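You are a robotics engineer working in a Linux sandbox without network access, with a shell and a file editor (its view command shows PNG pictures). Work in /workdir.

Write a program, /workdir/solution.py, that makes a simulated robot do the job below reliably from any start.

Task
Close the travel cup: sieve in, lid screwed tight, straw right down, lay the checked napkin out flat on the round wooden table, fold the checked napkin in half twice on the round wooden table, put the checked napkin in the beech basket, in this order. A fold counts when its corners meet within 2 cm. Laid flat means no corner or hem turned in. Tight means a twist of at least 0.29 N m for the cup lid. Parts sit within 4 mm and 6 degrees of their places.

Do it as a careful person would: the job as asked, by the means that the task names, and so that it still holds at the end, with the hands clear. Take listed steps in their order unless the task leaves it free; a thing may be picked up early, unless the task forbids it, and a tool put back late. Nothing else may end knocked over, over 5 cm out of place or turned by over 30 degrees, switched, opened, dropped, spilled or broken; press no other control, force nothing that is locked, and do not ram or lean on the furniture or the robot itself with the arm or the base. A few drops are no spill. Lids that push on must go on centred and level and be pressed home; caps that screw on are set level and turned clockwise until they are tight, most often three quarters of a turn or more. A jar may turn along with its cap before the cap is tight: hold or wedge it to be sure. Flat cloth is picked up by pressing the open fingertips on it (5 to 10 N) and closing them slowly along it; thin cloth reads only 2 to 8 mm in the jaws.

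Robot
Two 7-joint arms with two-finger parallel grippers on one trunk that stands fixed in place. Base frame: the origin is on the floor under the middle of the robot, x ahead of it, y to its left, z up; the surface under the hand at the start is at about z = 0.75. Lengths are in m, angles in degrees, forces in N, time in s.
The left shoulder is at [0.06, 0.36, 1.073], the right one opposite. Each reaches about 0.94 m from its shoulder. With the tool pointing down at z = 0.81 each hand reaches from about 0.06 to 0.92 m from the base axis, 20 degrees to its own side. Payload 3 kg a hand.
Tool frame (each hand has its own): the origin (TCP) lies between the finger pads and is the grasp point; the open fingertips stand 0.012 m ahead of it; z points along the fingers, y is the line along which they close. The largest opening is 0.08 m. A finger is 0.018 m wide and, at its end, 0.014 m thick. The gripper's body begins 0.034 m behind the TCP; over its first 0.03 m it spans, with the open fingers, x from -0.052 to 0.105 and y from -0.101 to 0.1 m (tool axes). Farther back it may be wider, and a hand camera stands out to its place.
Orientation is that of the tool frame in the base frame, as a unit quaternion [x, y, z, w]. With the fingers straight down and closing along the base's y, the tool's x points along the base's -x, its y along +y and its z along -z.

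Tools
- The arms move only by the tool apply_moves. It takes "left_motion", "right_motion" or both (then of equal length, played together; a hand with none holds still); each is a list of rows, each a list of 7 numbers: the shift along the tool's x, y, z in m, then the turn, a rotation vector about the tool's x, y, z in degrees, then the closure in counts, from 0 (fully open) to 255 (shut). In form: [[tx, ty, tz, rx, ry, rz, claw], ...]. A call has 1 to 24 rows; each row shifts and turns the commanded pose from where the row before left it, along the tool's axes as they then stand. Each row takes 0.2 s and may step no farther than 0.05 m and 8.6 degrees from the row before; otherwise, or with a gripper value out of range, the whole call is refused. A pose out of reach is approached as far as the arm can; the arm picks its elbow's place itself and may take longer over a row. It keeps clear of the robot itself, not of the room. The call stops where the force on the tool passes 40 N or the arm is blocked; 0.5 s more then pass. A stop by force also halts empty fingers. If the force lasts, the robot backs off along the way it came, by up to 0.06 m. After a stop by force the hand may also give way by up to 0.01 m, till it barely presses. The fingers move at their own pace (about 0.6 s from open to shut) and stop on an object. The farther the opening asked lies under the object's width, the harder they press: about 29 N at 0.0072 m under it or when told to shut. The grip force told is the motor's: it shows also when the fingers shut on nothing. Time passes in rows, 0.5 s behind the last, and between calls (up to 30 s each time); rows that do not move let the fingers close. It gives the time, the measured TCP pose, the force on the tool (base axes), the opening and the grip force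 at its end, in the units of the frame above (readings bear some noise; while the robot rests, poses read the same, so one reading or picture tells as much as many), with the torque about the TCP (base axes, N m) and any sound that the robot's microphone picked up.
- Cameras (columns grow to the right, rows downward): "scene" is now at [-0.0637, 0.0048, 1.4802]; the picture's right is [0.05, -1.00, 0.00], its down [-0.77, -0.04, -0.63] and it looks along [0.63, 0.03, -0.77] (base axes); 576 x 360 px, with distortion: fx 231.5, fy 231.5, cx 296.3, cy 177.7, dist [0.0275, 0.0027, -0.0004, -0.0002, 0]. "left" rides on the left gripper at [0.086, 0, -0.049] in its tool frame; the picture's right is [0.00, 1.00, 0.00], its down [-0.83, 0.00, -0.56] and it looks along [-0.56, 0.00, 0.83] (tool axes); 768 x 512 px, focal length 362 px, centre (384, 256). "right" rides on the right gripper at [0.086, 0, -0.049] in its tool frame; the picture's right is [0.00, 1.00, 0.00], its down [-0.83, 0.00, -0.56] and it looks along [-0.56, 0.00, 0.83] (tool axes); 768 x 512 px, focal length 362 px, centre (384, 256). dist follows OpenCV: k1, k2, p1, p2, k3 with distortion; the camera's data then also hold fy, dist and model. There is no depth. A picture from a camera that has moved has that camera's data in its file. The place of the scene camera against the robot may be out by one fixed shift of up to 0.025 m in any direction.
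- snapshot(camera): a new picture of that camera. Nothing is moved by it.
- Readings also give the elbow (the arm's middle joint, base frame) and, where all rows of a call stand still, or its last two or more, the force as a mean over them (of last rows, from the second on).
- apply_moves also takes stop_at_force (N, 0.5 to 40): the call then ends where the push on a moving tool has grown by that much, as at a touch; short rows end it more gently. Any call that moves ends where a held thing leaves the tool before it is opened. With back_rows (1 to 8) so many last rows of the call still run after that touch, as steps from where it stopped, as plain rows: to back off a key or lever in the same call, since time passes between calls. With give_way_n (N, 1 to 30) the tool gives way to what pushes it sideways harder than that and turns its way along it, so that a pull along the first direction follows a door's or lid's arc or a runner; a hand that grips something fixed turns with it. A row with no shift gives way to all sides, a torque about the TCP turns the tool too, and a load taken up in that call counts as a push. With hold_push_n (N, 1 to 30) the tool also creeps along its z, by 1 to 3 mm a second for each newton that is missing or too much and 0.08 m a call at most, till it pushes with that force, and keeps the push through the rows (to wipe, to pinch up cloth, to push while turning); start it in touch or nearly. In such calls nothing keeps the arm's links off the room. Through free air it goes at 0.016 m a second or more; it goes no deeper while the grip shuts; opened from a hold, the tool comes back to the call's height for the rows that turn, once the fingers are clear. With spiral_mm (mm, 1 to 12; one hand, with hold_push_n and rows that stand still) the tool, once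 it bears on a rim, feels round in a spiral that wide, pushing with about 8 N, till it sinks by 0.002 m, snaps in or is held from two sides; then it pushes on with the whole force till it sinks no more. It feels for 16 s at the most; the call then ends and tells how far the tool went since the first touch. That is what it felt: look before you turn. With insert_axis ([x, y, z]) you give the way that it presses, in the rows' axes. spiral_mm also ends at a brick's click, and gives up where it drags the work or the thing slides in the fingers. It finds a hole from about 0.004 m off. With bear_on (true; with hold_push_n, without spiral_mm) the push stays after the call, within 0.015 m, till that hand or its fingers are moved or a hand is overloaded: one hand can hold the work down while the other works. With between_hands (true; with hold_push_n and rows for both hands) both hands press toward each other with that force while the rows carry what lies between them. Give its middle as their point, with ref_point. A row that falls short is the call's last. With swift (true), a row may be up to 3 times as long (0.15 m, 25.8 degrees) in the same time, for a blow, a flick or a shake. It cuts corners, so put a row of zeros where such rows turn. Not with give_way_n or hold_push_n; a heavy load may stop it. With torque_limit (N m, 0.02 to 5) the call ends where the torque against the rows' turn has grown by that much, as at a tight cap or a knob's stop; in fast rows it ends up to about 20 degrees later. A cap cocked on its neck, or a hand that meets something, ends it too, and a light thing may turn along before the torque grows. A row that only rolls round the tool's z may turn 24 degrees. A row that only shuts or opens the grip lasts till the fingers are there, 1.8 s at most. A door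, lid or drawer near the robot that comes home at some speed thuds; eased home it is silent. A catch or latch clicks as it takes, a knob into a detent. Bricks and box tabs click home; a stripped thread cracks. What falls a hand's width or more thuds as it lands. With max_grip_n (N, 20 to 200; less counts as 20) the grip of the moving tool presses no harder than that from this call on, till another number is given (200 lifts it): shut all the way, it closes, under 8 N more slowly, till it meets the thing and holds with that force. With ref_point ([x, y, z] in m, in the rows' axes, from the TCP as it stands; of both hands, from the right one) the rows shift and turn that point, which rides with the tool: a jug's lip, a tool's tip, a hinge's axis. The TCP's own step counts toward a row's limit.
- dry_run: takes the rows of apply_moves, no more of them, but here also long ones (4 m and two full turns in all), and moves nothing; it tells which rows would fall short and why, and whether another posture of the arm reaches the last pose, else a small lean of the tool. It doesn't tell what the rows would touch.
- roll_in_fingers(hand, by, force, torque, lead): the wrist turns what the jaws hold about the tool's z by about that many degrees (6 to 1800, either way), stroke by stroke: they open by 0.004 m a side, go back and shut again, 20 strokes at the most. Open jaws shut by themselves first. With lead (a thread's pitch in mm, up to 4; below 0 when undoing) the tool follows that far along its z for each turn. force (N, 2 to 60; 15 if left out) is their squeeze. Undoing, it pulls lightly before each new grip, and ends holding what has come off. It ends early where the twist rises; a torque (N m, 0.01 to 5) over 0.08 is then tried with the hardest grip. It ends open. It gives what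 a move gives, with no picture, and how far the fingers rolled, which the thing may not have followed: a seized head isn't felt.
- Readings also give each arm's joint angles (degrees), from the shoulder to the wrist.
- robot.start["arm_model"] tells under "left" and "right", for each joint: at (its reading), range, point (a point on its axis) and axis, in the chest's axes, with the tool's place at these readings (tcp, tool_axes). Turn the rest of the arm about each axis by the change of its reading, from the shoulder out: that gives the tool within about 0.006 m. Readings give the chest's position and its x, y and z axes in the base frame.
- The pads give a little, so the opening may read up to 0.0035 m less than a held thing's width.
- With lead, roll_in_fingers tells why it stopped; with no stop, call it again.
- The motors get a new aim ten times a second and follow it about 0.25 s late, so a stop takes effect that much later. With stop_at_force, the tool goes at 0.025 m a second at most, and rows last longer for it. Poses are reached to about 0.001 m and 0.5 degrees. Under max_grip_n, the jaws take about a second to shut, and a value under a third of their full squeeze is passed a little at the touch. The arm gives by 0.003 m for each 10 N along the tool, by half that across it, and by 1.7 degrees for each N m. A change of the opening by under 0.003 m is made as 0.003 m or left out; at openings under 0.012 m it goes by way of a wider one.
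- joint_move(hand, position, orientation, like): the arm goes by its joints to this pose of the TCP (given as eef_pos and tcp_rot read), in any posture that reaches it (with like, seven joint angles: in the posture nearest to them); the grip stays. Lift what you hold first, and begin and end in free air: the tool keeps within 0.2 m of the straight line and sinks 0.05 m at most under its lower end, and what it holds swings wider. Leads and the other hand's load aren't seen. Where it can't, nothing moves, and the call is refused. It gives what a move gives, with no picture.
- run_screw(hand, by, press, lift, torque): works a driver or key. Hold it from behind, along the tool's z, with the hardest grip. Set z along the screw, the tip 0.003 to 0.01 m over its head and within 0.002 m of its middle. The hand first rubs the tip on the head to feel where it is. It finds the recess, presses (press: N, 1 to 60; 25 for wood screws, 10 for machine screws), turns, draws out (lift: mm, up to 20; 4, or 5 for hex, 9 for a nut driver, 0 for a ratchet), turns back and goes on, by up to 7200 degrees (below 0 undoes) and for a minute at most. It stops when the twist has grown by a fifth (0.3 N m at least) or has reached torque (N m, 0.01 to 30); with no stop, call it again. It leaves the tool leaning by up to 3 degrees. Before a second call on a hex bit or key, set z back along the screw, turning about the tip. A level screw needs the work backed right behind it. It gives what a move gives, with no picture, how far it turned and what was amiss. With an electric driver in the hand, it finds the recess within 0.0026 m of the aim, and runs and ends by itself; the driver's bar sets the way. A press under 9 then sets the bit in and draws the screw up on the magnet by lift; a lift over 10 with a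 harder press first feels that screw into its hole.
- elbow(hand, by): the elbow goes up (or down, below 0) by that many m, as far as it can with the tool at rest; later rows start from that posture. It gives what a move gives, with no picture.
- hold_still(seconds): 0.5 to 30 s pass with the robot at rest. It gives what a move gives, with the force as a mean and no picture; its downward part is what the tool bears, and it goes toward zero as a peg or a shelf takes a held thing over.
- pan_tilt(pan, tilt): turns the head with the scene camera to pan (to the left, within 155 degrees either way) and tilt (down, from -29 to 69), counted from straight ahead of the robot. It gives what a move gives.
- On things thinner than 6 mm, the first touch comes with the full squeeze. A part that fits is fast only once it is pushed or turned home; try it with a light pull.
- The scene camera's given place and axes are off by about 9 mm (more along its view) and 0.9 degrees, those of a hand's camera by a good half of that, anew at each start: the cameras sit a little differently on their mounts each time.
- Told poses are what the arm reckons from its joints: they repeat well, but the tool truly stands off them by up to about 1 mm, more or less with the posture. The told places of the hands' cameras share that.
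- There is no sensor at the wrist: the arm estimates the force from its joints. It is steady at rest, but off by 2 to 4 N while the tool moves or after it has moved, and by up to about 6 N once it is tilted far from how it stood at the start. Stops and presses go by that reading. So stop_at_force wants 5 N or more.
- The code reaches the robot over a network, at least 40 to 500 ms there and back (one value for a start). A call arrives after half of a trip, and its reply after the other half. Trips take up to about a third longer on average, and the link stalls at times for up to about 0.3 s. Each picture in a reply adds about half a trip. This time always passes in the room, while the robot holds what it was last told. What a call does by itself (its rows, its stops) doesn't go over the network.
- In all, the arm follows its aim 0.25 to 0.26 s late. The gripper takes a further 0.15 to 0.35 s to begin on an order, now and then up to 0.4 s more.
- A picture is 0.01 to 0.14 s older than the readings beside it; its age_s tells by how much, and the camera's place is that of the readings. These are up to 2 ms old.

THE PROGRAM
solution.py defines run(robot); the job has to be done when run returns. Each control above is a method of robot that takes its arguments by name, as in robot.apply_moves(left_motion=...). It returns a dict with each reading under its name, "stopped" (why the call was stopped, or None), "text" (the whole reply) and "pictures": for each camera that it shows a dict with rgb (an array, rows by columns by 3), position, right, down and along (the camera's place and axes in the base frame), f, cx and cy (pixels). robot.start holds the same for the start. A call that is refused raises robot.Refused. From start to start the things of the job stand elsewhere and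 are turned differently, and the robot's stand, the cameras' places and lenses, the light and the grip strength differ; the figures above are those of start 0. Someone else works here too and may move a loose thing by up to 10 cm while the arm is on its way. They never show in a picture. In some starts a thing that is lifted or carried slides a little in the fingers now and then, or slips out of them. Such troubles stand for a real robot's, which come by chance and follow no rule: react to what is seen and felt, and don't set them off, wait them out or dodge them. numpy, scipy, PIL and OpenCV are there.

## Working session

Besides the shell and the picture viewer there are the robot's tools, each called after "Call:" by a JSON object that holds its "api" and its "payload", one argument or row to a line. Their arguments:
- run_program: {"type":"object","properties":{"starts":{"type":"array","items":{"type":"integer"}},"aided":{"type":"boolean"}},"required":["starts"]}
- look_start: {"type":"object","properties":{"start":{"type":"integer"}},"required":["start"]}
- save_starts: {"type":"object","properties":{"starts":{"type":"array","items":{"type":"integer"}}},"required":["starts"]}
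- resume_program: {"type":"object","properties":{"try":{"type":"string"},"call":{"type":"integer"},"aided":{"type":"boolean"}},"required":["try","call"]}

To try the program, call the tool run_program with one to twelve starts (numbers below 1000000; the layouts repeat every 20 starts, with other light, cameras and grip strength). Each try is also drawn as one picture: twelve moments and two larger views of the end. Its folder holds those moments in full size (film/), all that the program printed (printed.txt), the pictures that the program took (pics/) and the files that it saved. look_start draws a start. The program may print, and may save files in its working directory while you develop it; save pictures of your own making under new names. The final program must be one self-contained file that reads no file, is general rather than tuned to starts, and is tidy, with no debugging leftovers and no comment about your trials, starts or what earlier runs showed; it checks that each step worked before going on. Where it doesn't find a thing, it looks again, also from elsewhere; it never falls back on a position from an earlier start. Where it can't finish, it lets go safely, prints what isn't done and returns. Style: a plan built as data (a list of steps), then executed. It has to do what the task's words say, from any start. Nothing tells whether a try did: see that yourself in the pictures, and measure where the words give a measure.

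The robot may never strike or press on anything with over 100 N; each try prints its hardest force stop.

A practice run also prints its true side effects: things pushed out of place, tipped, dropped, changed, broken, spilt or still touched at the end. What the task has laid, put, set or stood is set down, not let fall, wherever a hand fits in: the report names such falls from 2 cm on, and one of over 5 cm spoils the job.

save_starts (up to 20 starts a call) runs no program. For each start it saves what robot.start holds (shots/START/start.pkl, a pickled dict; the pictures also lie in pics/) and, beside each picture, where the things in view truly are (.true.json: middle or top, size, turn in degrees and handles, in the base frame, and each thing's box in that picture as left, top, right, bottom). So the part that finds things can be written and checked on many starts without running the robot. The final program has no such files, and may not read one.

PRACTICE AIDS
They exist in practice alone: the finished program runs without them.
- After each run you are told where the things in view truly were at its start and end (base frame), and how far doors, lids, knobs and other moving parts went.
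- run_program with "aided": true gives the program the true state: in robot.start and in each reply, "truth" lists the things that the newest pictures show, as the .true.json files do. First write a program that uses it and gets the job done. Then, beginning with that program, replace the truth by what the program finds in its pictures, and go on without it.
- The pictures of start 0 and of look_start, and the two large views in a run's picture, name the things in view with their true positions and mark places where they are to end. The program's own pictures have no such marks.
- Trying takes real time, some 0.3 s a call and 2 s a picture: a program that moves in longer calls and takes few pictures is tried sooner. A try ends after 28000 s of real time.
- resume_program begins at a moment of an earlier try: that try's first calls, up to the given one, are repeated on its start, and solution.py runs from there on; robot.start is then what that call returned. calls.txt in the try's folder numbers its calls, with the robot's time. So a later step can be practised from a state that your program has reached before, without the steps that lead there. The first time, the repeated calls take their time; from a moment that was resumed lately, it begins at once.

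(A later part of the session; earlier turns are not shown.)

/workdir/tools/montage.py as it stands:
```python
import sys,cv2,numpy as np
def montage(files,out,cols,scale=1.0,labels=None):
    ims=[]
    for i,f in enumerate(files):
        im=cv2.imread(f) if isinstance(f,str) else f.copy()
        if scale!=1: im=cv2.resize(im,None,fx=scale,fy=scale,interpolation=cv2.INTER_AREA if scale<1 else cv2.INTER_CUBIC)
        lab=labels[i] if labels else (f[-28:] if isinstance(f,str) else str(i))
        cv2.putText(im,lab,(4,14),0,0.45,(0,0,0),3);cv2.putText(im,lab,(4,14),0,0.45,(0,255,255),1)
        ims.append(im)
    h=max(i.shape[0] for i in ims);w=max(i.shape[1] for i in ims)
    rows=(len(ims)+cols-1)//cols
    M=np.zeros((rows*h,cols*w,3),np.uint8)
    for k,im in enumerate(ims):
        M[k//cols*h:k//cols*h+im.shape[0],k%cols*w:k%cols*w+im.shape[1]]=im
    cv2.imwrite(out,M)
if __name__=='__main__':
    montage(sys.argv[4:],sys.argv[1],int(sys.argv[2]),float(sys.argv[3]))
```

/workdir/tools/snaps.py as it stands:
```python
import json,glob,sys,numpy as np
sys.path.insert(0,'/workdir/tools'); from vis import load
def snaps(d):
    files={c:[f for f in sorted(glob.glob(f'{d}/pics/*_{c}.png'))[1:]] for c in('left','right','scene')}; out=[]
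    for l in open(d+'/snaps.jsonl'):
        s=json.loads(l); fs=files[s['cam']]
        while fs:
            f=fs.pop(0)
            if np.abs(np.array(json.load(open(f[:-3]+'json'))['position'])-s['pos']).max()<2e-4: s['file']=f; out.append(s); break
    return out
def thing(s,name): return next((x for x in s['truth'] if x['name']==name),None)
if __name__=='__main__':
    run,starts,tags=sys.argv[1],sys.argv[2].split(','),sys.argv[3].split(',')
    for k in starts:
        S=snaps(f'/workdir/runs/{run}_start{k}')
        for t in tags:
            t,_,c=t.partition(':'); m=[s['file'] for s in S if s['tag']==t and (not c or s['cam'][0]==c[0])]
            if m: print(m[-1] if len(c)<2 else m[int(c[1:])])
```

```bash
cd /workdir; cat src/g_cup.py
```

```text
# ---------------------------------------------------------------- the cup's steps

# How far under its top a part is gripped, the opening before and the width after, the force, and the azimuth liked.
Grip = namedtuple("Grip", "depth opening width force azimuth")
GRIPS = {"sieve": Grip(-0.003, 0.07, 0.045, 20, 320), "lid": Grip(0.005, OPEN, 0.060, 200, 335),
         "straw": Grip(0.019, 0.04, 0.0074, 20, 270)}
SEATED = {"sieve": TRAY_FLOOR + 0.135, "lid": TRAY_FLOOR + 0.142, "straw": TRAY_FLOOR + 0.194}
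CUP_WIDTH, CUP_WAIST, THREAD_PITCH = 0.052, TRAY_FLOOR + 0.064, 0.004
TIGHT = 0.5  # N m; what the task asks and the readings' error on top


class CupWork:
    """Puts the cup together with the right hand; the left one holds it against the turning and watches the straw."""

    def __init__(self, arms, scene):
        self.arms, self.scene = arms, scene
        self.held, self.taken_from, self.side, self.twist = None, None, None, 0.0
        self.cup_home, self.doubted = None, np.zeros(3)

    # -- picking up

    def room(self, name, grasp):
        """How near the hand comes to the other things on its way down to a grasp."""
        obstacles = self.scene.obstacles(name, *(["block"] if name == "straw" else []))
        return min(clearance(obstacles, dict(grasp, to=grasp["to"] + z * UP)) for z in np.arange(0, 0.2, 0.025))

    def grasp(self, name):
        """The waypoint for gripping a part that keeps the hand clearest of the other things.

        The hand leans only about the line along which it closes, so that the part stays upright.
        """
        grip, grasps = GRIPS[name], []
        place = self.scene.place(name) - grip.depth * UP
        for lean, azimuth in itertools.product((0, -12, 12), range(105, 380, 5)):
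            pose = reaching("right", place + 0.05 * UP, azimuth, unit(azimuth), 0.004, lean * unit(azimuth))
            if length(pose["lean"]) < 30 and spare_reach("right", pose) >= 0.004:
                grasps.append(dict(pose, to=place, jaws=grip.opening))
        if not grasps:
            raise Failed(f"the {name} is out of reach")
        return max(grasps, key=lambda grasp: min(self.room(name, grasp), 0.008) - 2e-4 * length(grasp["lean"])
                   - 1e-5 * abs(grasp["azimuth"] - grip.azimuth))

    def search(self, name):
        """Look for a part from farther off and from other sides."""
        for distance, azimuth, lean in ((0.30, 190, 0), (0.34, 280, 0), (0.45, 160, 20)):
            view = self.scene.view_from("right", looking_at(self.scene.place(name), distance, azimuth, lean))
            if self.scene.refind([view], name, 0.16):
                return
        raise Failed(f"the {name} is not to be seen standing")

    def hover(self, name):
        """Bring the open right hand over a thing and see just where it stands."""
        scene = self.scene
        for _ in range(4):
            before = scene.place(name)
            over = dict(to=before, azimuth=335, lean=LEVEL, jaws=OPEN) if name in scene.in_cup else self.grasp(name)
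            view = scene.view_from("right", dict(over, z=max(0.96, before[2] + 0.04)))
            if not scene.refind([view], name):
                self.search(name)
            elif length(scene.place(name) - before) < 0.012:
                for other in {"sieve", "lid", scene.in_cup[-1]} - {name, *scene.in_cup[:-1]}:
                    scene.refind([view], other, needed=0.8)
                return
        raise Failed(f"the {name} does not stay in one place")

    def expect(self, name):
        """Make sure that a part still stands where it was seen, unless a doubt about that place has proved wrong."""
        place = self.scene.place(name)
        found = find([self.scene.view("right")], name, place, 0.01, place[2])
        if found.support[0] < (0.33 if name == "lid" else 0.5) or length((found.pose[:3] - place)[:2]) > 0.006:
            doubted, self.doubted = self.doubted, place
            if length(doubted - place) > 0.004:
                raise Failed(f"the {name} has moved")

    def holds(self, name):
        return abs(self.arms.width("right") - GRIPS[name].width) < 0.003

    def pick(self, name):
        arms = self.arms
        self.hover(name)
        if self.room(name, self.grasp(name)) < 0.002 and name != "straw":
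            self.make_room()
            self.hover(name)
        grasp = self.grasp(name)
        self.scene.travel("right", dict(grasp, z=self.scene.place(name)[2] + 0.025), dict(rows=2))
        self.expect(name)
        arms.go("right", grasp, dict(rows=2), stop_at_force=7)
        if name != "straw":  # its top is now out of the camera's sight
            self.expect(name)
        arms.go("right", dict(jaws=0), max_grip_n=GRIPS[name].force)
        if not self.holds(name):
            raise Failed(f"the {name} does not sit right in the jaws")
        self.held, self.taken_from = name, grasp
        self.carry(dict(by=0.045 * UP), step=0.015)

    def carry(self, *way, **options):
        self.arms.go("right", *way, dict(rows=2), **options)
        if not self.holds(self.held):
            raise Failed(f"the {self.held} has slipped out")

    def lower(self, z, force=7):
        """Lower the right hand gently toward a height; returns whether it touched on the way."""
        stop = self.arms.feel({"right": [dict(z=z)]}, step=0.01, stop_at_force=force)
        if not self.holds(self.held):
            raise Failed(f"the {self.held} has slipped out")
        return bool(stop)

    def release(self):
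        self.arms.go("right", dict(jaws=GRIPS[self.held].opening))
        self.held = None
        self.arms.go("right", dict(z=max(0.97, self.arms.aim["right"][2] + 0.06)), dict(rows=2))

    # -- the sieve and the lid

    def seat(self, name):
        """Set a part on top of the cup."""
        arms, scene, base = self.arms, self.scene, self.scene.in_cup[-1]
        self.pick(name)
        aside = -0.06 * unit(self.taken_from["azimuth"])
        height, touches = 1.0, 0
        for _ in range(10):
            self.carry(dict(z=height), dict(to=at(scene.place(base) + aside, height)))
            view = scene.view("right")
            part, support = trace([view], name, arms.place("right") + GRIPS[name].depth * UP, 1.5)
            if support[0] < 0.5 or not scene.refind([view], base, 0.15):
                height = 1.1 if height < 1.05 else 1.02
                continue
            if length(part[3:5]) > 3.5:
                self.carry(dict(lean=arms.aim["right"][4:6] + (part[4], -part[3])))
                continue
            hang = arms.place("right") - part[:3] + 0.001 * np.sqrt(touches) * unit(137 * touches)
            seat, height, touches = at(scene.place(base), SEATED[name]) + hang, 1.0, touches + 1
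            self.carry(dict(to=seat + 0.06 * UP), dict(to=seat + 0.036 * UP))
            if self.lower(seat[2] - 0.012) and arms.place("right")[2] < seat[2] + 0.007:
                scene.poses[name][:3] = seat - hang
                return self.release()
        raise Failed(f"the {name} does not go onto the cup")

    def is_seated(self, name):
        scene = self.scene
        if not scene.refind([view := scene.view("right")], name):
            return False
        found = trace([view], name, scene.place(name), 1.5)
        if length(found.pose[3:5]) > 5 or length((found.pose[:3] - scene.place("cup"))[:2]) > 0.008:
            return False
        scene.in_cup.append(name)
        return True

    def from_side(self, back, z):
        """The waypoint of the left hand, lying level and facing the cup, that far back from it."""
        return dict(to=at(self.scene.place("cup") - back * unit(self.side), z), azimuth=self.side,
                    lean=90 * unit(self.side))

    def side_door(self):
        """The waypoint by which the left hand gets into and out of lying level."""
        return dict(to=at(self.scene.place("cup") + (-0.14, 0.26, 0), 1.0), azimuth=60, lean=85 * unit(60), jaws=OPEN)

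    def hold_cup(self, z):
        """Take the cup from the side with the left hand, while the right one watches it from above."""
        arms, top = self.arms, self.scene.in_cup[-1]
        self.hover(top)
        obstacles, entering, room = self.scene.obstacles("tray", *self.scene.in_cup), self.side is None, {}
        for self.side in (-10, -25, -40, -55):
            room[self.side] = min(0.01, *(clearance(obstacles, self.from_side(back, z)) for back in (0, 0.04, 0.08)))
        self.side = max(room, key=room.get)
        arms.go("right", dict(to=at(self.scene.place(top), 0.96), azimuth=self.side + 360))
        arms.go("left", *[self.side_door()] * entering, self.from_side(0.15, 0.9))
        for back, options in ((0.11, {}), (0.06, {}), (0.0, dict(stop_at_force=7))):
            self.expect(top)
            arms.go("left", self.from_side(back, z), **options)
        self.expect(top)
        arms.go("left", dict(jaws=0), max_grip_n=200)
        if abs(arms.width("left") - CUP_WIDTH) > 0.004:
            raise Failed("the cup does not sit right in the jaws")
        self.scene.refind([self.scene.view("right")], top, 0.02)

    def shift_cup(self, toward=None):
        """Move the held cup a little on the tray: toward a place, or else away from the other things."""
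        scene = self.scene
        shifts = circles(*((radius, 0) for radius in np.linspace(0, 0.033, 8)))
        spots = scene.place("cup") + shifts
        gaps = length((scene.obstacles("tray", *scene.in_cup) - spots[:, None])[..., :2]).min(1)
        worth = gaps if toward is None else 2 * np.minimum(gaps, 0.04) - length(spots - toward)
        shift = shifts[np.argmax(worth - 10 * np.maximum(scene.outside("tray", spots) + 0.034, 0))]
        self.arms.go("left", dict(by=0.003 * UP), dict(by=shift), dict(by=-0.003 * UP), dict(rows=2), step=0.008)
        scene.note("cup", scene.poses["cup"] + np.r_[shift, 0, 0, 0])

    def make_room(self):
        """Move the cup out of the way till its lid is on."""
        self.hold_cup(CUP_WAIST + 0.012)
        self.cup_home = self.scene.place("cup") if self.cup_home is None else self.cup_home
        self.shift_cup()
        self.leave_cup()
        self.park_left()

    def leave_cup(self):
        """Open the left hand and draw it back to where it sees the lid's spout."""
        if self.side is not None and self.arms.place("left")[2] < 0.88:
            self.arms.go("left", dict(jaws=OPEN))
            self.arms.go("left", dict(by=-0.08 * unit(self.side)), step=0.012)
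            self.arms.go("left", dict(by=-0.06 * unit(self.side), z=0.935))

    def park_left(self):
        if self.side is not None:
            self.arms.go("left", dict(self.side_door(), z=1.02), PARK["left"])
            self.side = None

    def tighten(self):
        """Turn on by small steps and take the twist from both hands at rest; returns whether it is enough."""
        for _ in range(7):
            self.arms.feel({"right": [dict(turn=-0.7), dict(rows=3)]})
            self.twist = abs(self.arms.state["right_ft_torque"][2] - self.arms.state["left_ft_torque"][2]) / 2
            if self.twist >= TIGHT:
                return True
        return False

    def screw_lid(self):
        arms, stroke, self.twist = self.arms, 60, 0.0
        self.hold_cup(CUP_WAIST)
        place, drop = self.scene.place("lid") - GRIPS["lid"].depth * UP, THREAD_PITCH * stroke / 360 * UP
        for turned in range(10):
            arms.go("right", dict(azimuth=self.side + 390, lean=LEVEL, jaws=OPEN))
            arms.go("right", dict(to=place - min(turned, 4) * drop))
            arms.go("right", dict(jaws=0), max_grip_n=200)
            stop = arms.feel({"right": [dict(turn=-stroke, by=-drop)]}, turn=3, torque_limit=0.4)
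            tight = stop and self.tighten()
            arms.go("right", dict(jaws=OPEN))
            if tight:
                break
        arms.go("right", dict(z=0.98))
        if self.cup_home is not None:
            self.shift_cup(self.cup_home)
        self.leave_cup()
        self.scene.poses["lid"][2] = SEATED["lid"] - 0.003

    def is_lid_tight(self):
        return self.twist >= TIGHT and self.scene.refind([self.scene.view("right")], "lid")

    # -- the straw

    def straw_tip(self, near):
        """Where the held straw's tip is, if both cameras show it; each is set right by how it sees the lid."""
        scene, views = self.scene, {hand: self.scene.view(hand) for hand in HANDS}
        before = scene.place("lid")
        if not scene.refind([views["right"]], "lid"):
            raise Failed("the cup is not to be seen")
        if length(scene.place("lid") - before) > 0.012:
            return None
        for view in views.values():
            view.position = view.position + scene.place("lid") - trace([view], "lid", scene.place("lid")).pose[:3]
        views["left"].shades[orange] = views["left"].shade(standout)  # from the side, a glint can take its colour away
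        places = np.vstack([grid(near + z * UP, 0.03, 0.0015) for z in np.arange(-0.014, 0.009, 0.002)])
        tip = straw_end(views.values(), places, normed(self.arms.place("right") - places))
        found = fit(views.values(), SHAPES["straw tip"], np.r_[tip, 0, 0, 0], [0.003, 0.003, 0.003, 1, 1, 0])
        return found.pose[:3] if found.support.min() >= 0.5 else None

    def aim_straw(self, hang, gap):
        """Bring the straw upright with its tip that far over the spout; returns the way from the tip to the hand."""
        arms, tip = self.arms, None
        for looks in range(8):
            spout = self.scene.place("lid") + (LID_HEIGHT - LID_SKIRT) * UP
            if tip is None:
                watching = self.from_side(0.14 + 0.015 * (looks % 2), 0.935 - 0.015 * (looks % 3))
                arms.move({"left": [watching, dict(rows=2)], "right": [dict(to=spout + gap * UP + hang), dict(rows=2)]})
            tip = self.straw_tip(arms.place("right") - hang)
            if tip is None:
                continue
            hang, miss = arms.place("right") - tip, at(self.scene.place("lid"), spout[2] + gap) - tip
            if length(hang[:2]) > 0.007:
                self.carry(dict(lean=arms.aim["right"][4:6] + np.degrees(hang[:2] / hang[2]), by=miss - at(hang)))
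                hang = length(hang) * UP
            elif length(miss[:2]) > 0.0007 + 0.00015 * looks:
                self.carry(dict(by=miss))
            else:
                return hang
        raise Failed("the straw cannot be brought over the spout")

    def insert_straw(self):
        arms, scene, gap = self.arms, self.scene, 0.024
        self.pick("straw")
        hang, away = (STRAW_LENGTH - GRIPS["straw"].depth) * UP, at(scene.place("straw") - scene.place("lid"))
        spout = scene.place("lid")[2] + LID_HEIGHT - LID_SKIRT
        self.carry(dict(to=at(scene.place("lid") + 0.07 * normed(away), spout + gap) + hang), step=0.025)
        for _ in range(4):
            hang = self.aim_straw(hang, gap)
            bottom = SEATED["straw"] - STRAW_LENGTH + hang[2]
            if not self.lower(spout - 0.012 + hang[2], 5):
                self.expect("lid")
                if self.lower(bottom - 0.012, 8) and arms.place("right")[2] < bottom + 0.006:
                    scene.poses["straw"][:3] = at(scene.place("lid"), SEATED["straw"])
                    return self.release()
            self.carry(dict(z=spout + gap + hang[2]), step=0.015)
        raise Failed("the straw does not go down")

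    def is_straw_down(self):
        found = find([self.scene.view("right")], "straw", self.scene.place("lid"), 0.03, SEATED["straw"])
        if found.support[0] < 0.6 or length((found.pose[:3] - self.scene.place("lid"))[:2]) > 0.005:
            return False
        self.scene.in_cup.append("straw")
        self.park_left()
        return True

    def let_go(self):
        """Put a held part back where it came from and clear the hands."""
        arms, high = self.arms, 1.1 if self.held == "straw" else 1.0
        if self.held and self.holds(self.held):
            home = dict(self.taken_from, jaws=0)
            arms.go("right", dict(z=high), dict(home, to=at(home["to"], high)), dict(home, by=0.05 * UP))
            arms.feel({"right": [dict(home, by=-0.003 * UP)]}, stop_at_force=7)
        self.held = None
        arms.feel({"right": [dict(jaws=OPEN), dict(rows=3), dict(z=max(arms.aim["right"][2], 0.98))]})
        self.leave_cup()
```

```bash
cd /workdir; ls runs/053_start1018/pics | grep png | tr '\n' ' '; echo; sed -n '28,62p' runs/053_start1018/calls.txt | tr '\n' ';'; echo; cat runs/053_start1018/pics/$(ls runs/053_start1018/pics | grep json | tail -n 1) | tr -d '\n ' | cut -c1-600; echo; ls runs/053_start1009/pics | grep png | tail -n 16 | tr '\n' ' '; tail -n 32 runs/053_start1009/calls.txt | tr '\n' ';'; grep -n "def snaps" -A16 tools/snaps.py; cat tools/vis.py | head -20
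```

```text
000_left.png 000_right.png 000_scene.png 001_scene.png 005_right.png 007_right.png 010_right.png 012_right.png 015_right.png 017_right.png 020_right.png 023_right.png 027_left.png 030_left.png 032_left.png 035_left.png 037_left.png 042_right.png 044_right.png 047_right.png 052_right.png 057_right.png 061_right.png 066_right.png 068_right.png 071_right.png 073_right.png 075_right.png 078_right.png 080_right.png 084_right.png 086_right.png 089_right.png 094_right.png 100_right.png 103_right.png 106_right.png 108_right.png 113_right.png 118_right.png 122_right.png 124_right.png 126_right.png 131_right.png 137_right.png 140_right.png 142_right.png 145_right.png 149_right.png 155_right.png 158_right.png 161_right.png 163_right.png 167_right.png 172_right.png 176_right.png 179_right.png 185_right.png 
28 60.6 s apply_moves;29 61.0 s snapshot;30 67.6 s apply_moves;31 75.7 s apply_moves;32 76.1 s snapshot;33 80.1 s apply_moves;34 80.5 s snapshot;35 82.8 s apply_moves;36 83.2 s snapshot;37 86.0 s apply_moves;38 87.8 s apply_moves;39 90.7 s apply_moves;40 91.0 s snapshot;41 93.2 s apply_moves;42 95.1 s apply_moves;43 97.3 s apply_moves;44 97.7 s snapshot;45 99.3 s apply_moves;46 101.0 s apply_moves;47 101.3 s snapshot;48 103.4 s apply_moves;49 105.3 s apply_moves;50 107.6 s apply_moves;51 107.9 s snapshot;52 110.3 s apply_moves;53 110.6 s snapshot;54 112.6 s apply_moves;55 113.0 s snapshot;56 115.1 s apply_moves;57 115.4 s snapshot;58 117.4 s apply_moves;59 117.8 s snapshot;60 119.8 s apply_moves;61 120.1 s snapshot;62 122.2 s apply_moves;
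{"position":[0.7228,-0.1437,1.0265],"right":[-0.6443,-0.7648,0.004],"down":[-0.6663,0.5639,0.4879],"along":[-0.3754,0.3117,-0.8729],"f":362.5,"cx":384.0,"cy":256.0,"age_s":0.045}

196_right.png 203_right.png 211_right.png 227_right.png 229_right.png 231_right.png 241_right.png 252_left.png 254_right.png 256_right.png 259_right.png 270_right.png 272_right.png 274_right.png 277_right.png 279_right.png 209 411.7 s apply_moves;210 413.1 s apply_moves;211 417.8 s apply_moves;212 419.1 s apply_moves;213 421.5 s apply_moves;214 421.6 s snapshot;215 421.8 s snapshot;216 426.1 s apply_moves;217 426.2 s snapshot;218 428.6 s apply_moves;219 429.7 s apply_moves;220 429.8 s snapshot;221 431.8 s apply_moves;222 433.4 s apply_moves;223 435.8 s apply_moves;224 437.5 s apply_moves;225 442.1 s joint_move;226 443.4 s apply_moves;227 445.6 s apply_moves;228 450.1 s joint_move;229 454.6 s apply_moves;230 454.7 s snapshot;231 456.9 s apply_moves;232 457.1 s snapshot;233 458.9 s apply_moves;234 459.0 s snapshot;235 461.4 s apply_moves;236 463.5 s apply_moves;237 463.6 s snapshot;238 465.4 s apply_moves;239 465.6 s snapshot;240 468.0 s apply_moves;3:def snaps(d):
4-    files={c:[f for f in sorted(glob.glob(f'{d}/pics/*_{c}.png'))[1:]] for c in('left','right','scene')}; out=[]
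5-    for l in open(d+'/snaps.jsonl'):
6-        s=json.loads(l); fs=files[s['cam']]
7-        while fs:
8-            f=fs.pop(0)
9-            if np.abs(np.array(json.load(open(f[:-3]+'json'))['position'])-s['pos']).max()<2e-4: s['file']=f; out.append(s); break
10-    return out
11-def thing(s,name): return next((x for x in s['truth'] if x['name']==name),None)
12-if __name__=='__main__':
13-    run,starts,tags=sys.argv[1],sys.argv[2].split(','),sys.argv[3].split(',')
14-    for k in starts:
15-        S=snaps(f'/workdir/runs/{run}_start{k}')
16-        for t in tags:
17-            t,_,c=t.partition(':'); m=[s['file'] for s in S if s['tag']==t and (not c or s['cam'][0]==c[0])]
18-            if m: print(m[-1] if len(c)<2 else m[int(c[1:])])
import json,cv2,numpy as np,glob,os,sys
sys.path.insert(0,os.path.dirname(__file__))
from montage import montage
np.set_printoptions(precision=4,suppress=True,linewidth=160)
def load(f):
    d=json.load(open(f.replace('.png','.json')))
    d={k:(np.array(v) if isinstance(v,list) else v) for k,v in d.items()}
    d['rgb']=cv2.imread(f)[:,:,::-1].copy(); return d
def project(c,P):
    D=np.asarray(P,float)-c['position']; z=D@c['along']; x=D@c['right']/z; y=D@c['down']/z
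    if 'dist' in c:
        k1,k2,p1,p2,k3=c['dist']; r=x*x+y*y; g=1+k1*r+k2*r*r+k3*r**3
        x,y=x*g+2*p1*x*y+p2*(r+2*x*x),y*g+p1*(r+2*y*y)+2*p2*x*y
    return np.stack([c['cx']+c['f']*x,c['cy']+c.get('fy',c['f'])*y],-1)
def ortho(c,x0=0.3,x1=0.85,y0=-0.8,y1=0.0,z=0.75,res=0.001,grid=True):
    X,Y=np.meshgrid(np.arange(x1,x0,-res),np.arange(y1,y0,-res),indexing='ij')
    P=np.stack([X,Y,np.full_like(X,z)],-1)
    uv=project(c,P).astype(np.float32)-0.5
    uv[((P-c['position'])@c['along'])<0.01]=-9
    im=cv2.remap(c['rgb'][:,:,::-1].copy(),uv[...,0],uv[...,1],cv2.INTER_LINEAR)
```

```bash
cd /workdir; cat > tmp/pm.py <<'E'
import sys,glob,cv2,numpy as np
cols=int(sys.argv[1]); W=1560//cols; ims=[]
for a in sys.argv[2:]:
    d,ns=a.split(':')
    for n in ns.split(','):
        f=glob.glob(f'/workdir/runs/{d}/pics/{int(n):03d}_*.png')[0]; im=cv2.resize(cv2.imread(f),(W,W*2//3),interpolation=cv2.INTER_AREA); cv2.putText(im,d[-4:]+' '+f.split('/')[-1][:-4],(4,16),0,.55,(0,0,255),2); ims.append(im)
while len(ims)%cols: ims.append(ims[0]*0)
cv2.imwrite('/workdir/tmp/m.png',np.vstack([np.hstack(ims[i:i+cols]) for i in range(0,len(ims),cols)]))
E
python3 tmp/pm.py 4 053_start1018:42,47,52,57,61,66,68,71,84,94,100,103,108,113,118,185; cat src/c_things.py; grep -n "^def find" -A32 src/b_vision.py src/c_things.py | head -5
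```

```text
# ---------------------------------------------------------------- the rigid things

TRAY_FLOOR = TABLE + 0.004
TABLE_RADIUS = 0.505
CUP_HEIGHT, SIEVE_HEIGHT, LID_SKIRT, LID_HEIGHT, STRAW_LENGTH = 0.120, 0.039, 0.030, 0.040, 0.190

# The pose of a thing is that of the middle of its rim or top.
SHAPES = {
    "cup": Shape(circles((0.0237, 0.0)), dark),
    "cup wall": Shape(circles((0.0273, 0.0), (0.0273, -0.03)), teal),
    "sieve": Shape(circles((0.0193, 0.0)), dark),
    "lid": Shape(circles((0.0305, 0.0), (0.0305, -LID_SKIRT)), yellow, 0.02),
    "straw": Shape(circles((0.0027, 0.0), count=24), dark, 0.03, 0.0004, 60),
    "straw tip": Shape(circles((0.004, 0.0), (0.004, 0.025), count=24), orange),
    "tray": Shape(np.vstack([rectangle(0.202, 0.182, 0.01), rectangle(0.198, 0.178, 0.01) - 0.011 * UP]),
                  grey, 0.03, 0.002),
    "basket": Shape(np.vstack([rectangle(0.232, 0.232, 0.02), rectangle(0.227, 0.227, 0.02) - 0.038 * UP]),
                    pale, 0.015, 0.002),
    "table": Shape(circles((TABLE_RADIUS, 0.0), count=240), light, 0.02, 0.004, 900),
}
STANDING = {"cup": TRAY_FLOOR + CUP_HEIGHT, "sieve": TRAY_FLOOR + SIEVE_HEIGHT, "lid": TRAY_FLOOR + LID_SKIRT,
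            "straw": TRAY_FLOOR + STRAW_LENGTH, "tray": TABLE + 0.011, "basket": TABLE + 0.038, "table": TABLE}
TURNS = {"tray": range(-90, 90, 3), "basket": range(-45, 45, 3)}


def straw_end(views, places, inward):
    """Which of these places is an end of the straw, if it runs from there in the given directions."""
    votes = 0
    for view, run in itertools.product(views, np.r_[-0.022:-0.005:0.004, 0.002:0.03:0.005, 0.03:0.14:0.015]):
        pixels = view.pixels(places + run * inward)
        votes = votes + np.sign(run) * view.shows(pixels) * np.clip(view.read(orange, pixels), 0, 0.1)
    return places[np.unravel_index(votes.argmax(), votes.shape)]


def find(views, name, near, reach, z=None):
    """The fit of a thing that stands upright within `reach` of a place, with its top at z."""
    shape, centre = SHAPES[name], at(near, STANDING[name] if z is None else z)
    if name == "straw":
        centre, reach = straw_end(views, grid(centre, reach, 0.002), -UP), 0.016
    pose = match(views, shape, centre, reach, TURNS.get(name, (0,)))
    reaches = (3, 2) if name == "straw" else (8, 4, 2)
    found = fit(views, shape, pose, [0.005, 0.005, 0, 0, 0, 3 * (name in TURNS)], reaches)
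    if name == "cup":  # the light shifts the mouth's dark edge; the outer wall is the truer mark
        wall = fit(views, SHAPES["cup wall"], found.pose, [0.003, 0.003, 0, 0, 0, 0], (6, 4, 2))
        return Fit(wall.pose, found.support)
    return found


def trace(views, name, place, tilt=0.0):
    """The fit of a thing that should be close to a place; its size in the pictures tells its distance."""
    return fit(views, SHAPES[name], np.r_[place, 0, 0, 0], [0.003, 0.003, 0.004, tilt, tilt, 0], (16, 8, 4, 2))


def blob(view, colour, level, z):
    """Where the biggest patch of a colour lies within the arms' reach, if there is one."""
    ground = grid(at((0.6, 0.0), z), 0.7, 0.005)
    pixels = view.pixels(ground)
    patch = view.shows(pixels) & (view.read(colour, pixels) > level) & (length(ground[..., :2]) < 1.0)
    labels, count = ndimage.label(ndimage.binary_dilation(patch, iterations=3))
    sizes = ndimage.sum(patch, labels, range(1, count + 1))
    return ground[patch & (labels == 1 + sizes.argmax())].mean(0) if count and sizes.max() > 20 else None

src/c_things.py:36:def find(views, name, near, reach, z=None):
src/c_things.py-37-    """The fit of a thing that stands upright within `reach` of a place, with its top at z."""
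src/c_things.py-38-    shape, centre = SHAPES[name], at(near, STANDING[name] if z is None else z)
src/c_things.py-39-    if name == "straw":
src/c_things.py-40-        centre, reach = straw_end(views, grid(centre, reach, 0.002), -UP), 0.016
```

View /workdir/tmp/m.png

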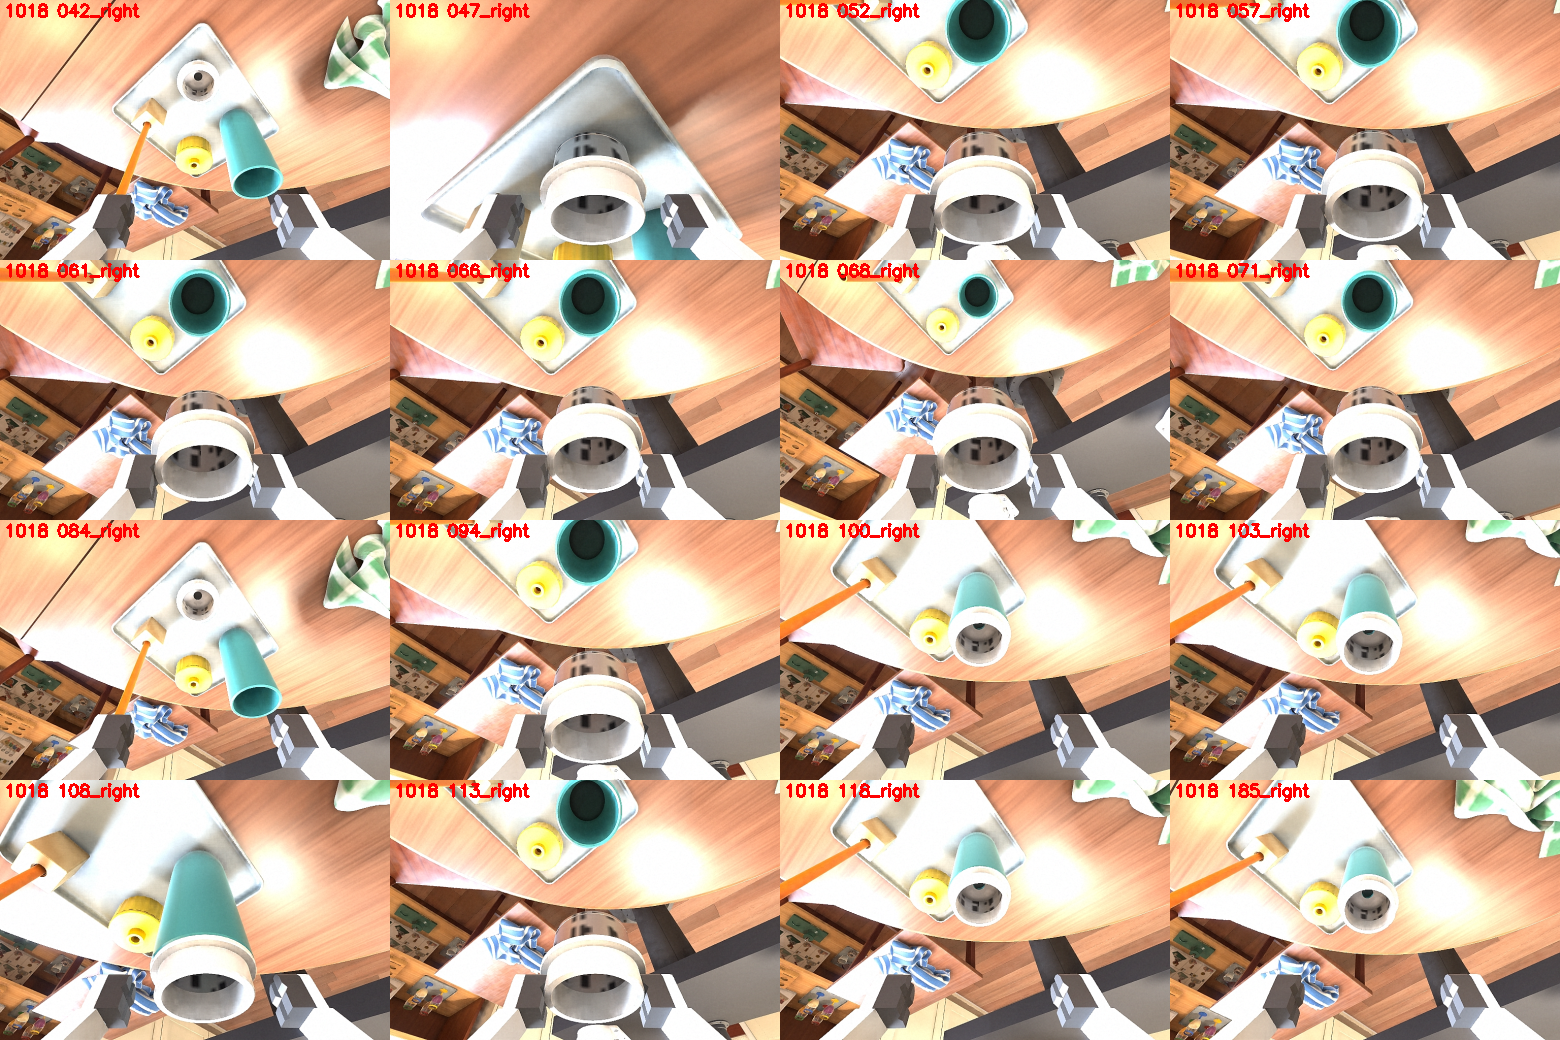

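```bash
cd /workdir; sed -n 1,175p src/b_vision.py; cat tmp/chk1.py | sed -n '1,/def one/p'
```

```text
# ---------------------------------------------------------------- pictures

# The middles of the open fingers' pads in the tool's axes, and the right one's outline in pixel rows and columns.
PAD_PLACES = np.array([[-0.0005, -0.044, 0.0027], [-0.0005, 0.044, 0.0027]])
PAD_OUTLINE = np.array([[-46, -23], [-46, 20], [14, 53], [52, 23], [52, -10], [-3, -31], [-25, -32]])


class View:
    """A picture with its camera.

    `mount` is the camera's shift and turn from where it is said to be; `fingers` are convex bodies in front of it.
    """

    def __init__(self, picture, mount=np.zeros(6), fingers=()):
        self.picture, self.fingers = picture, list(fingers)
        self.rgb = np.asarray(picture["rgb"])
        self.f, self.middle = picture["f"], np.array([picture["cx"], picture["cy"]]) - 0.5
        told = np.stack([picture["right"], picture["down"], picture["along"]], 1)
        self.position = picture["position"] + told @ mount[:3]
        self.axes = told @ Rotation.from_rotvec(mount[3:]).as_matrix()
        self.shades = {}

    def pixels(self, points):
        local = (points - self.position) @ self.axes
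        return self.middle + self.f * local[..., :2] / np.maximum(local[..., 2:], 0.01)

    def rays(self, pixels):
        flat = (pixels - self.middle) / self.f
        return normed(np.concatenate([flat, np.ones_like(flat[..., :1])], -1) @ self.axes.T)

    def points(self, pixels, z):
        """Where the rays of these pixels pass the height z."""
        rays = self.rays(pixels)
        return self.position + rays * (z - self.position[2]) / np.minimum(rays[..., 2:], -0.01)

    def shows(self, pixels, others=()):
        """Which pixels lie in the picture and are hidden neither by the fingers nor by the other convex bodies."""
        clear = np.zeros(self.rgb.shape[:2], np.uint8)
        clear[3:-3, 3:-3] = 1
        for body in self.fingers + list(others):
            if ((body - self.position) @ self.axes[:, 2] > 0.01).all():
                cv2.fillConvexPoly(clear, cv2.convexHull(self.pixels(body).astype(np.int32)), 0)
        columns, rows = np.moveaxis(np.clip(np.rint(pixels), 0, np.array(clear.shape[::-1]) - 1).astype(int), -1, 0)
        return clear[rows, columns] > 0

    def shade(self, colour):
        if colour not in self.shades:
            smooth = cv2.GaussianBlur(np.float32(self.rgb), (0, 0), 0.7)
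            self.shades[colour] = colour(*np.moveaxis(smooth + 6, 2, 0))
        return self.shades[colour]

    def read(self, colour, pixels):
        pixels = pixels.astype(np.float32)
        return cv2.remap(self.shade(colour), pixels[..., 0], pixels[..., 1], cv2.INTER_LINEAR,
                         borderMode=cv2.BORDER_REPLICATE)


def dark(r, g, b):
    return -0.4 * np.log(r + g + b)


def light(r, g, b):
    return -dark(r, g, b)


def teal(r, g, b):
    return (np.minimum(g, 1.1 * b) - r - np.abs(g - b)) / (r + g + b)


def yellow(r, g, b):
    share = (2 * np.minimum(r, g) - b - np.maximum(r, g)) / (r + g + b)
    return 0.08 * np.arctan((share - 0.03) / 0.06)  # a glaring yellow counts nearly as much as a deep one


def orange(r, g, b):
    return (np.min([r - g, g - 0.6 * b, 2.5 * r - 3.5 * g], 0) - b) / (r + g + b)


def grey(r, g, b):
    return (np.minimum(b, g) - np.maximum(r, g)) / (r + g + b)


def green(r, g, b):
    return (g - np.maximum(r, b)) / (r + g + b)


def pale(r, g, b):
    return (2 * g - r - b) / (r + g + b)


def unwooden(r, g, b):
    return 0.7 * (g - r) / (r + g + b)


def standout(*rgb):
    rgb = np.stack(rgb, -1)
    around = cv2.medianBlur(np.uint8(np.minimum(rgb, 255)), 45)
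    return np.minimum(length(np.log(rgb / around)) / 3, 0.2) - 0.05


def grid(centre, reach, step):
    """A level square of points round the centre; rows run along x and columns along y."""
    marks = np.arange(-reach, reach + step / 2, step)
    return centre + np.stack(np.meshgrid(marks, marks, [0.0], indexing="ij"), -1)[:, :, 0]


def feature_tracks(views):
    """Features that several views share, as (view number, track number, pixel) arrays."""
    sift = cv2.SIFT_create(2500, contrastThreshold=0.008, edgeThreshold=20)
    pixels, looks = [], []
    for view in views:
        keys, described = sift.detectAndCompute(view.rgb.mean(2).astype(np.uint8), None)
        pixels.append(np.array([key.pt for key in keys]) - 0.25)
        looks.append(np.sqrt(described / described.sum(1, keepdims=True)))
    first = np.cumsum([0] + [len(p) for p in pixels])
    links = []
    for i, j in itertools.combinations(range(len(views)), 2):
        pairs = np.array([(best.queryIdx, best.trainIdx) for best, other in cv2.BFMatcher().knnMatch(
            looks[i], looks[j], k=2) if best.distance < 0.8 * other.distance], int).reshape(-1, 2)
        a, b = pixels[i][pairs[:, 0]], pixels[j][pairs[:, 1]]
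        p, q, base = views[i].rays(a), views[j].rays(b), views[j].position - views[i].position
        n, m = np.cross(base, p), np.cross(base, q)
        coplanar = np.abs((n * q).sum(1)) < 0.05 * np.hypot(length(n), length(m))
        ahead = (n * np.cross(p, q)).sum(1) > 0
        links.append(pairs[coplanar & ahead & (length(a - b) > 5)] + [first[i], first[j]])
    links = np.vstack(links)
    track = connected_components(coo_matrix((np.ones(len(links)), links.T), (first[-1],) * 2), directed=False)[1]
    seen_in = np.repeat(np.arange(len(views)), np.diff(first))
    members = np.bincount(track)
    distinct = np.bincount(np.unique(track * len(views) + seen_in) // len(views))
    keep = ((members >= 2) & (members == distinct))[track]
    return seen_in[keep], np.unique(track[keep], return_inverse=True)[1], np.vstack(pixels)[keep]


def nearest_points(origins, rays, group):
    """For each group of rays, the point that lies nearest to them all."""
    across = np.eye(3) - rays[:, :, None] * rays[:, None, :]
    sums = np.zeros((group.max() + 1, 3, 3)) + 1e-9 * np.eye(3)
    pulls = np.zeros((group.max() + 1, 3))
    np.add.at(sums, group, across)
    np.add.at(pulls, group, np.einsum("nij,nj->ni", across, origins))
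    return np.linalg.solve(sums, pulls[..., None])[..., 0]


def edge_slopes(shade, contrast):
    """The direction in which a shade falls at each cell, cut short where it falls only a little."""
    slopes = np.array(np.gradient(cv2.GaussianBlur(shade, (0, 0), 1.0)))
    return -slopes / (np.hypot(*slopes) + contrast / 3)


def best_outline(slopes, outlines):
    """Which of the convex outlines, given in cells about their middle, lies best on edges, and at which cell."""
    size, best = int(max(length(outline).max() for outline in outlines)) + 2, (-np.inf, 0, None)
    for index, outline in enumerate(outlines):
        rim, normals = hull(outline, outline, 8 * size)
        score = 0
        for axis in (0, 1):
            kernel = np.zeros((2 * size + 1,) * 2, np.float32)
            np.add.at(kernel, tuple(np.rint(rim).astype(int).T + size), normals[:, axis] / len(rim))
            score = score + cv2.filter2D(np.float32(slopes[axis]), -1, kernel, borderType=cv2.BORDER_CONSTANT)
        if score.max() > best[0]:
            best = (score.max(), index, np.unravel_index(score.argmax(), score.shape))
    return best[1:]


def pad_pixels(views, pads):
    """Where the pads of the open fingers show in a hand camera's pictures."""
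    still = View(dict(views[0].picture, rgb=np.median([view.rgb for view in views], 0)))
    slopes, found = edge_slopes(still.shade(dark), 0.03), []
    for column, row in still.pixels(pads).astype(int):
        outline = PAD_OUTLINE * (1, np.sign(column - still.middle[0]))
        window = slopes[:, row - 120:, column - 140:column + 140]
        _, cell = best_outline(window, [scale * outline for scale in np.arange(0.76, 1.3, 0.02)])
        found.append((column - 140 + cell[1], row - 120 + cell[0]))
import sys,re; exec(open('/workdir/tmp/phase.py').read().split("if __name__")[0])
from multiprocessing import Pool
def fingers(s,hand):
    corners=[list(itertools.product(*box.reshape(3,2))) for box in hand_boxes(s[hand+'_width'])]
    return (np.array(s[hand+'_eef_pos'])+np.array(corners)@Rotation.from_quat(s[hand+'_tcp_rot']).as_matrix().T)[-4:]
T=lambda s:np.array(next(x for x in s['truth'] if 'napkin' in x['name'])['own_corners'])
def nap(d,s,z,colour=pale):
    st=pickle.load(open(sorted(glob.glob(d+'/state_once*'))[0],'rb')); sc=Scene(None); sc.__dict__.update(st['scene'])
    v,J=view_of(s,sc.mounts); v.fingers=list(fingers(s,s['cam'])); return Napkin(v,T(s).mean(0),sc.bodies().values() if colour is pale else (),z,colour),st
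R=lambda v:np.round(1000*np.array(v)).astype(int).tolist()
def one(d):
```

```bash
cd /workdir; sed -n 175,266p src/b_vision.py; sed -n 55,87p src/a_head.py
```

```text
        found.append((column - 140 + cell[1], row - 120 + cell[0]))
    return np.array(found)


def calibrate(views, pads):
    """The mount of a hand camera that makes its views of the room agree, and how many features bear it out.

    `pads` are the places of the hand's finger pads at the first view.
    """
    seen_in, track, pixels = feature_tracks(views)
    origins = np.array([view.position for view in views])[seen_in]
    axes = np.array([view.axes for view in views])[seen_in]
    flat = (pixels - views[0].middle) / views[0].f
    local, pads_seen = normed(np.c_[flat, np.ones(len(flat))]), pad_pixels(views, pads)

    def misses(mount, keep):
        origin = origins[keep] + axes[keep] @ mount[:3]
        turned = axes[keep] @ Rotation.from_rotvec(mount[3:]).as_matrix()
        points = nearest_points(origin, np.einsum("nij,nj->ni", turned, local[keep]), track[keep])
        seen = np.einsum("nji,nj->ni", turned, points[track[keep]] - origin)
        return views[0].f * (seen[:, :2] / seen[:, 2:] - flat[keep])

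    def near_misses(mount):
        return np.r_[(View(views[0].picture, mount).pixels(pads) - pads_seen).ravel(), mount / likely]

    likely = np.repeat([0.005, 0.01], 3)
    mount = least_squares(near_misses, np.zeros(6), x_scale=likely).x
    for gate in (20, 4, 2):
        worst = np.zeros(track.max() + 1)
        np.maximum.at(worst, track, length(misses(mount, track >= 0)))
        keep = worst[track] < gate
        mount = least_squares(lambda x: np.r_[misses(x, keep).ravel(), np.tile(near_misses(x), 100) / 10], mount,
                              loss="cauchy", f_scale=gate / 4, x_scale=likely, max_nfev=15).x
    return mount, keep.sum()


Shape = namedtuple("Shape", "points colour contrast step samples", defaults=(0.03, 0.001, 160))
Fit = namedtuple("Fit", "pose support")


def match(views, shape, centre, reach, turns=(0,)):
    """The pose near `centre`, at its height, where the shape's outline agrees best with the views' edges."""
    ground = grid(centre, reach + length(shape.points[:, :2]).max(), shape.step)
    slopes, cover = 0, 0.7
    for view in views:
        pixels = view.pixels(ground)
        shown = view.shows(pixels)
        slopes, cover = slopes + shown * edge_slopes(view.read(shape.colour, pixels), shape.contrast), cover + shown
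    outlines = [placed(shape.points, [0, 0, 0, 0, 0, turn])[:, :2] / shape.step for turn in turns]
    index, cell = best_outline(slopes / cover, outlines)
    return np.r_[ground[cell], 0, 0, turns[index]]


def outline_edges(view, shape, pose, reach):
    """Body points on the shape's outline in a view, their normals, the edges found there and their strength."""
    below = placed(shape.points, pose) - view.position
    body, outward = hull(shape.points, below[:, :2] / np.maximum(-below[:, 2:], 0.005), shape.samples)
    points = placed(body, pose)
    pixels = view.pixels(points)
    along = view.pixels(points + 1e-4 * outward @ [[0, 1, 0], [-1, 0, 0]]) - pixels
    normals = normed(along @ [[0, 1], [-1, 0]])
    offsets = np.arange(-reach - 1, reach + 1.1, 0.25)
    profile = view.read(shape.colour, pixels[:, None] + offsets[:, None] * normals[:, None])
    fall = ndimage.gaussian_filter1d(profile[:, :-8] - profile[:, 8:], 2, axis=1)
    peak = (fall * np.exp(-0.5 * (offsets[4:-4] / reach) ** 2)).argmax(1)
    strength = fall[np.arange(len(peak)), peak] / shape.contrast
    shown = view.shows(pixels)
    return body[shown], normals[shown], (pixels + offsets[4:-4][peak, None] * normals)[shown], strength[shown]


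def fit(views, shape, pose, slack, reaches=(8, 4, 2)):
    """Draw the shape's outline onto the views' edges; `slack` is how far each number of the pose may be off.

    The support is, for each view, the share of its visible outline that lies on a clear edge.
    """
    guess, slack = np.array(pose, float), np.array(slack, float)
    change, scale = np.zeros(6), max(view.f / length(view.position - guess[:3]) for view in views)
    leeway = max(1.2, 0.8 * min(shape.step, 0.001) * scale)

    def misses(change, edges):
        return [((view.pixels(placed(body, guess + slack * change)) - found) * normals).sum(1)
                for view, (body, normals, found, _) in zip(views, edges)]

    for reach in np.maximum(reaches, 1.7 * leeway):
        edges = [outline_edges(view, shape, guess + slack * change, reach) for view in views]
        clear = np.concatenate([edge[3] > 1 for edge in edges])
        change = least_squares(lambda x: np.r_[np.concatenate(misses(x, edges))[clear] / reach * 4, x],
                               change, loss="cauchy", max_nfev=12).x
    support = [np.sum((np.abs(miss) < leeway) & (edge[3] > 1)) / max(len(miss), 40)
               for miss, edge in zip(misses(change, edges), edges)]
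    return Fit(guess + slack * change, np.array(support))


def box_distance(beyond):
    """The signed distance from a box, given how far a point lies beyond its faces along each axis."""
    return length(np.maximum(beyond, 0)) + np.minimum(beyond.max(-1), 0)


def circles(*rings, count=48):
    """Points on level circles about the z axis, each given as (radius, height)."""
    return np.array([radius * unit(a) + z * UP for radius, z in rings for a in np.arange(count) * 360 / count])


def rectangle(long, wide, rounding):
    """Points on the corners of a level, rounded rectangle."""
    arc = circles((rounding, 0.0), count=16)
    shifts = [(x * (long / 2 - rounding), y * (wide / 2 - rounding), 0) for x in (-1, 1) for y in (-1, 1)]
    return np.vstack([arc + shift for shift in shifts])


def placed(points, pose):
    """The points of a body at a pose: a shift and a rotation vector in degrees."""
    return Rotation.from_rotvec(pose[3:], degrees=True).apply(points) + pose[:3]


def hull(points, flat, count):
    """Evenly spread points and outward normals of the convex outline of `flat`, the 2-d image of `points`."""
    order = cv2.convexHull(flat.astype(np.float32), returnPoints=False)[:, 0]
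    order = np.r_[order, order[0]]
    sides = np.diff(flat[order], axis=0)
    run = np.r_[0, np.cumsum(length(sides))]
    marks = (np.arange(count) + 0.5) / count * run[-1]
    normals = normed(sides[np.searchsorted(run, marks) - 1] @ [[0, -1], [1, 0]])
    return np.stack([np.interp(marks, run, column) for column in points[order].T], 1), normals
```

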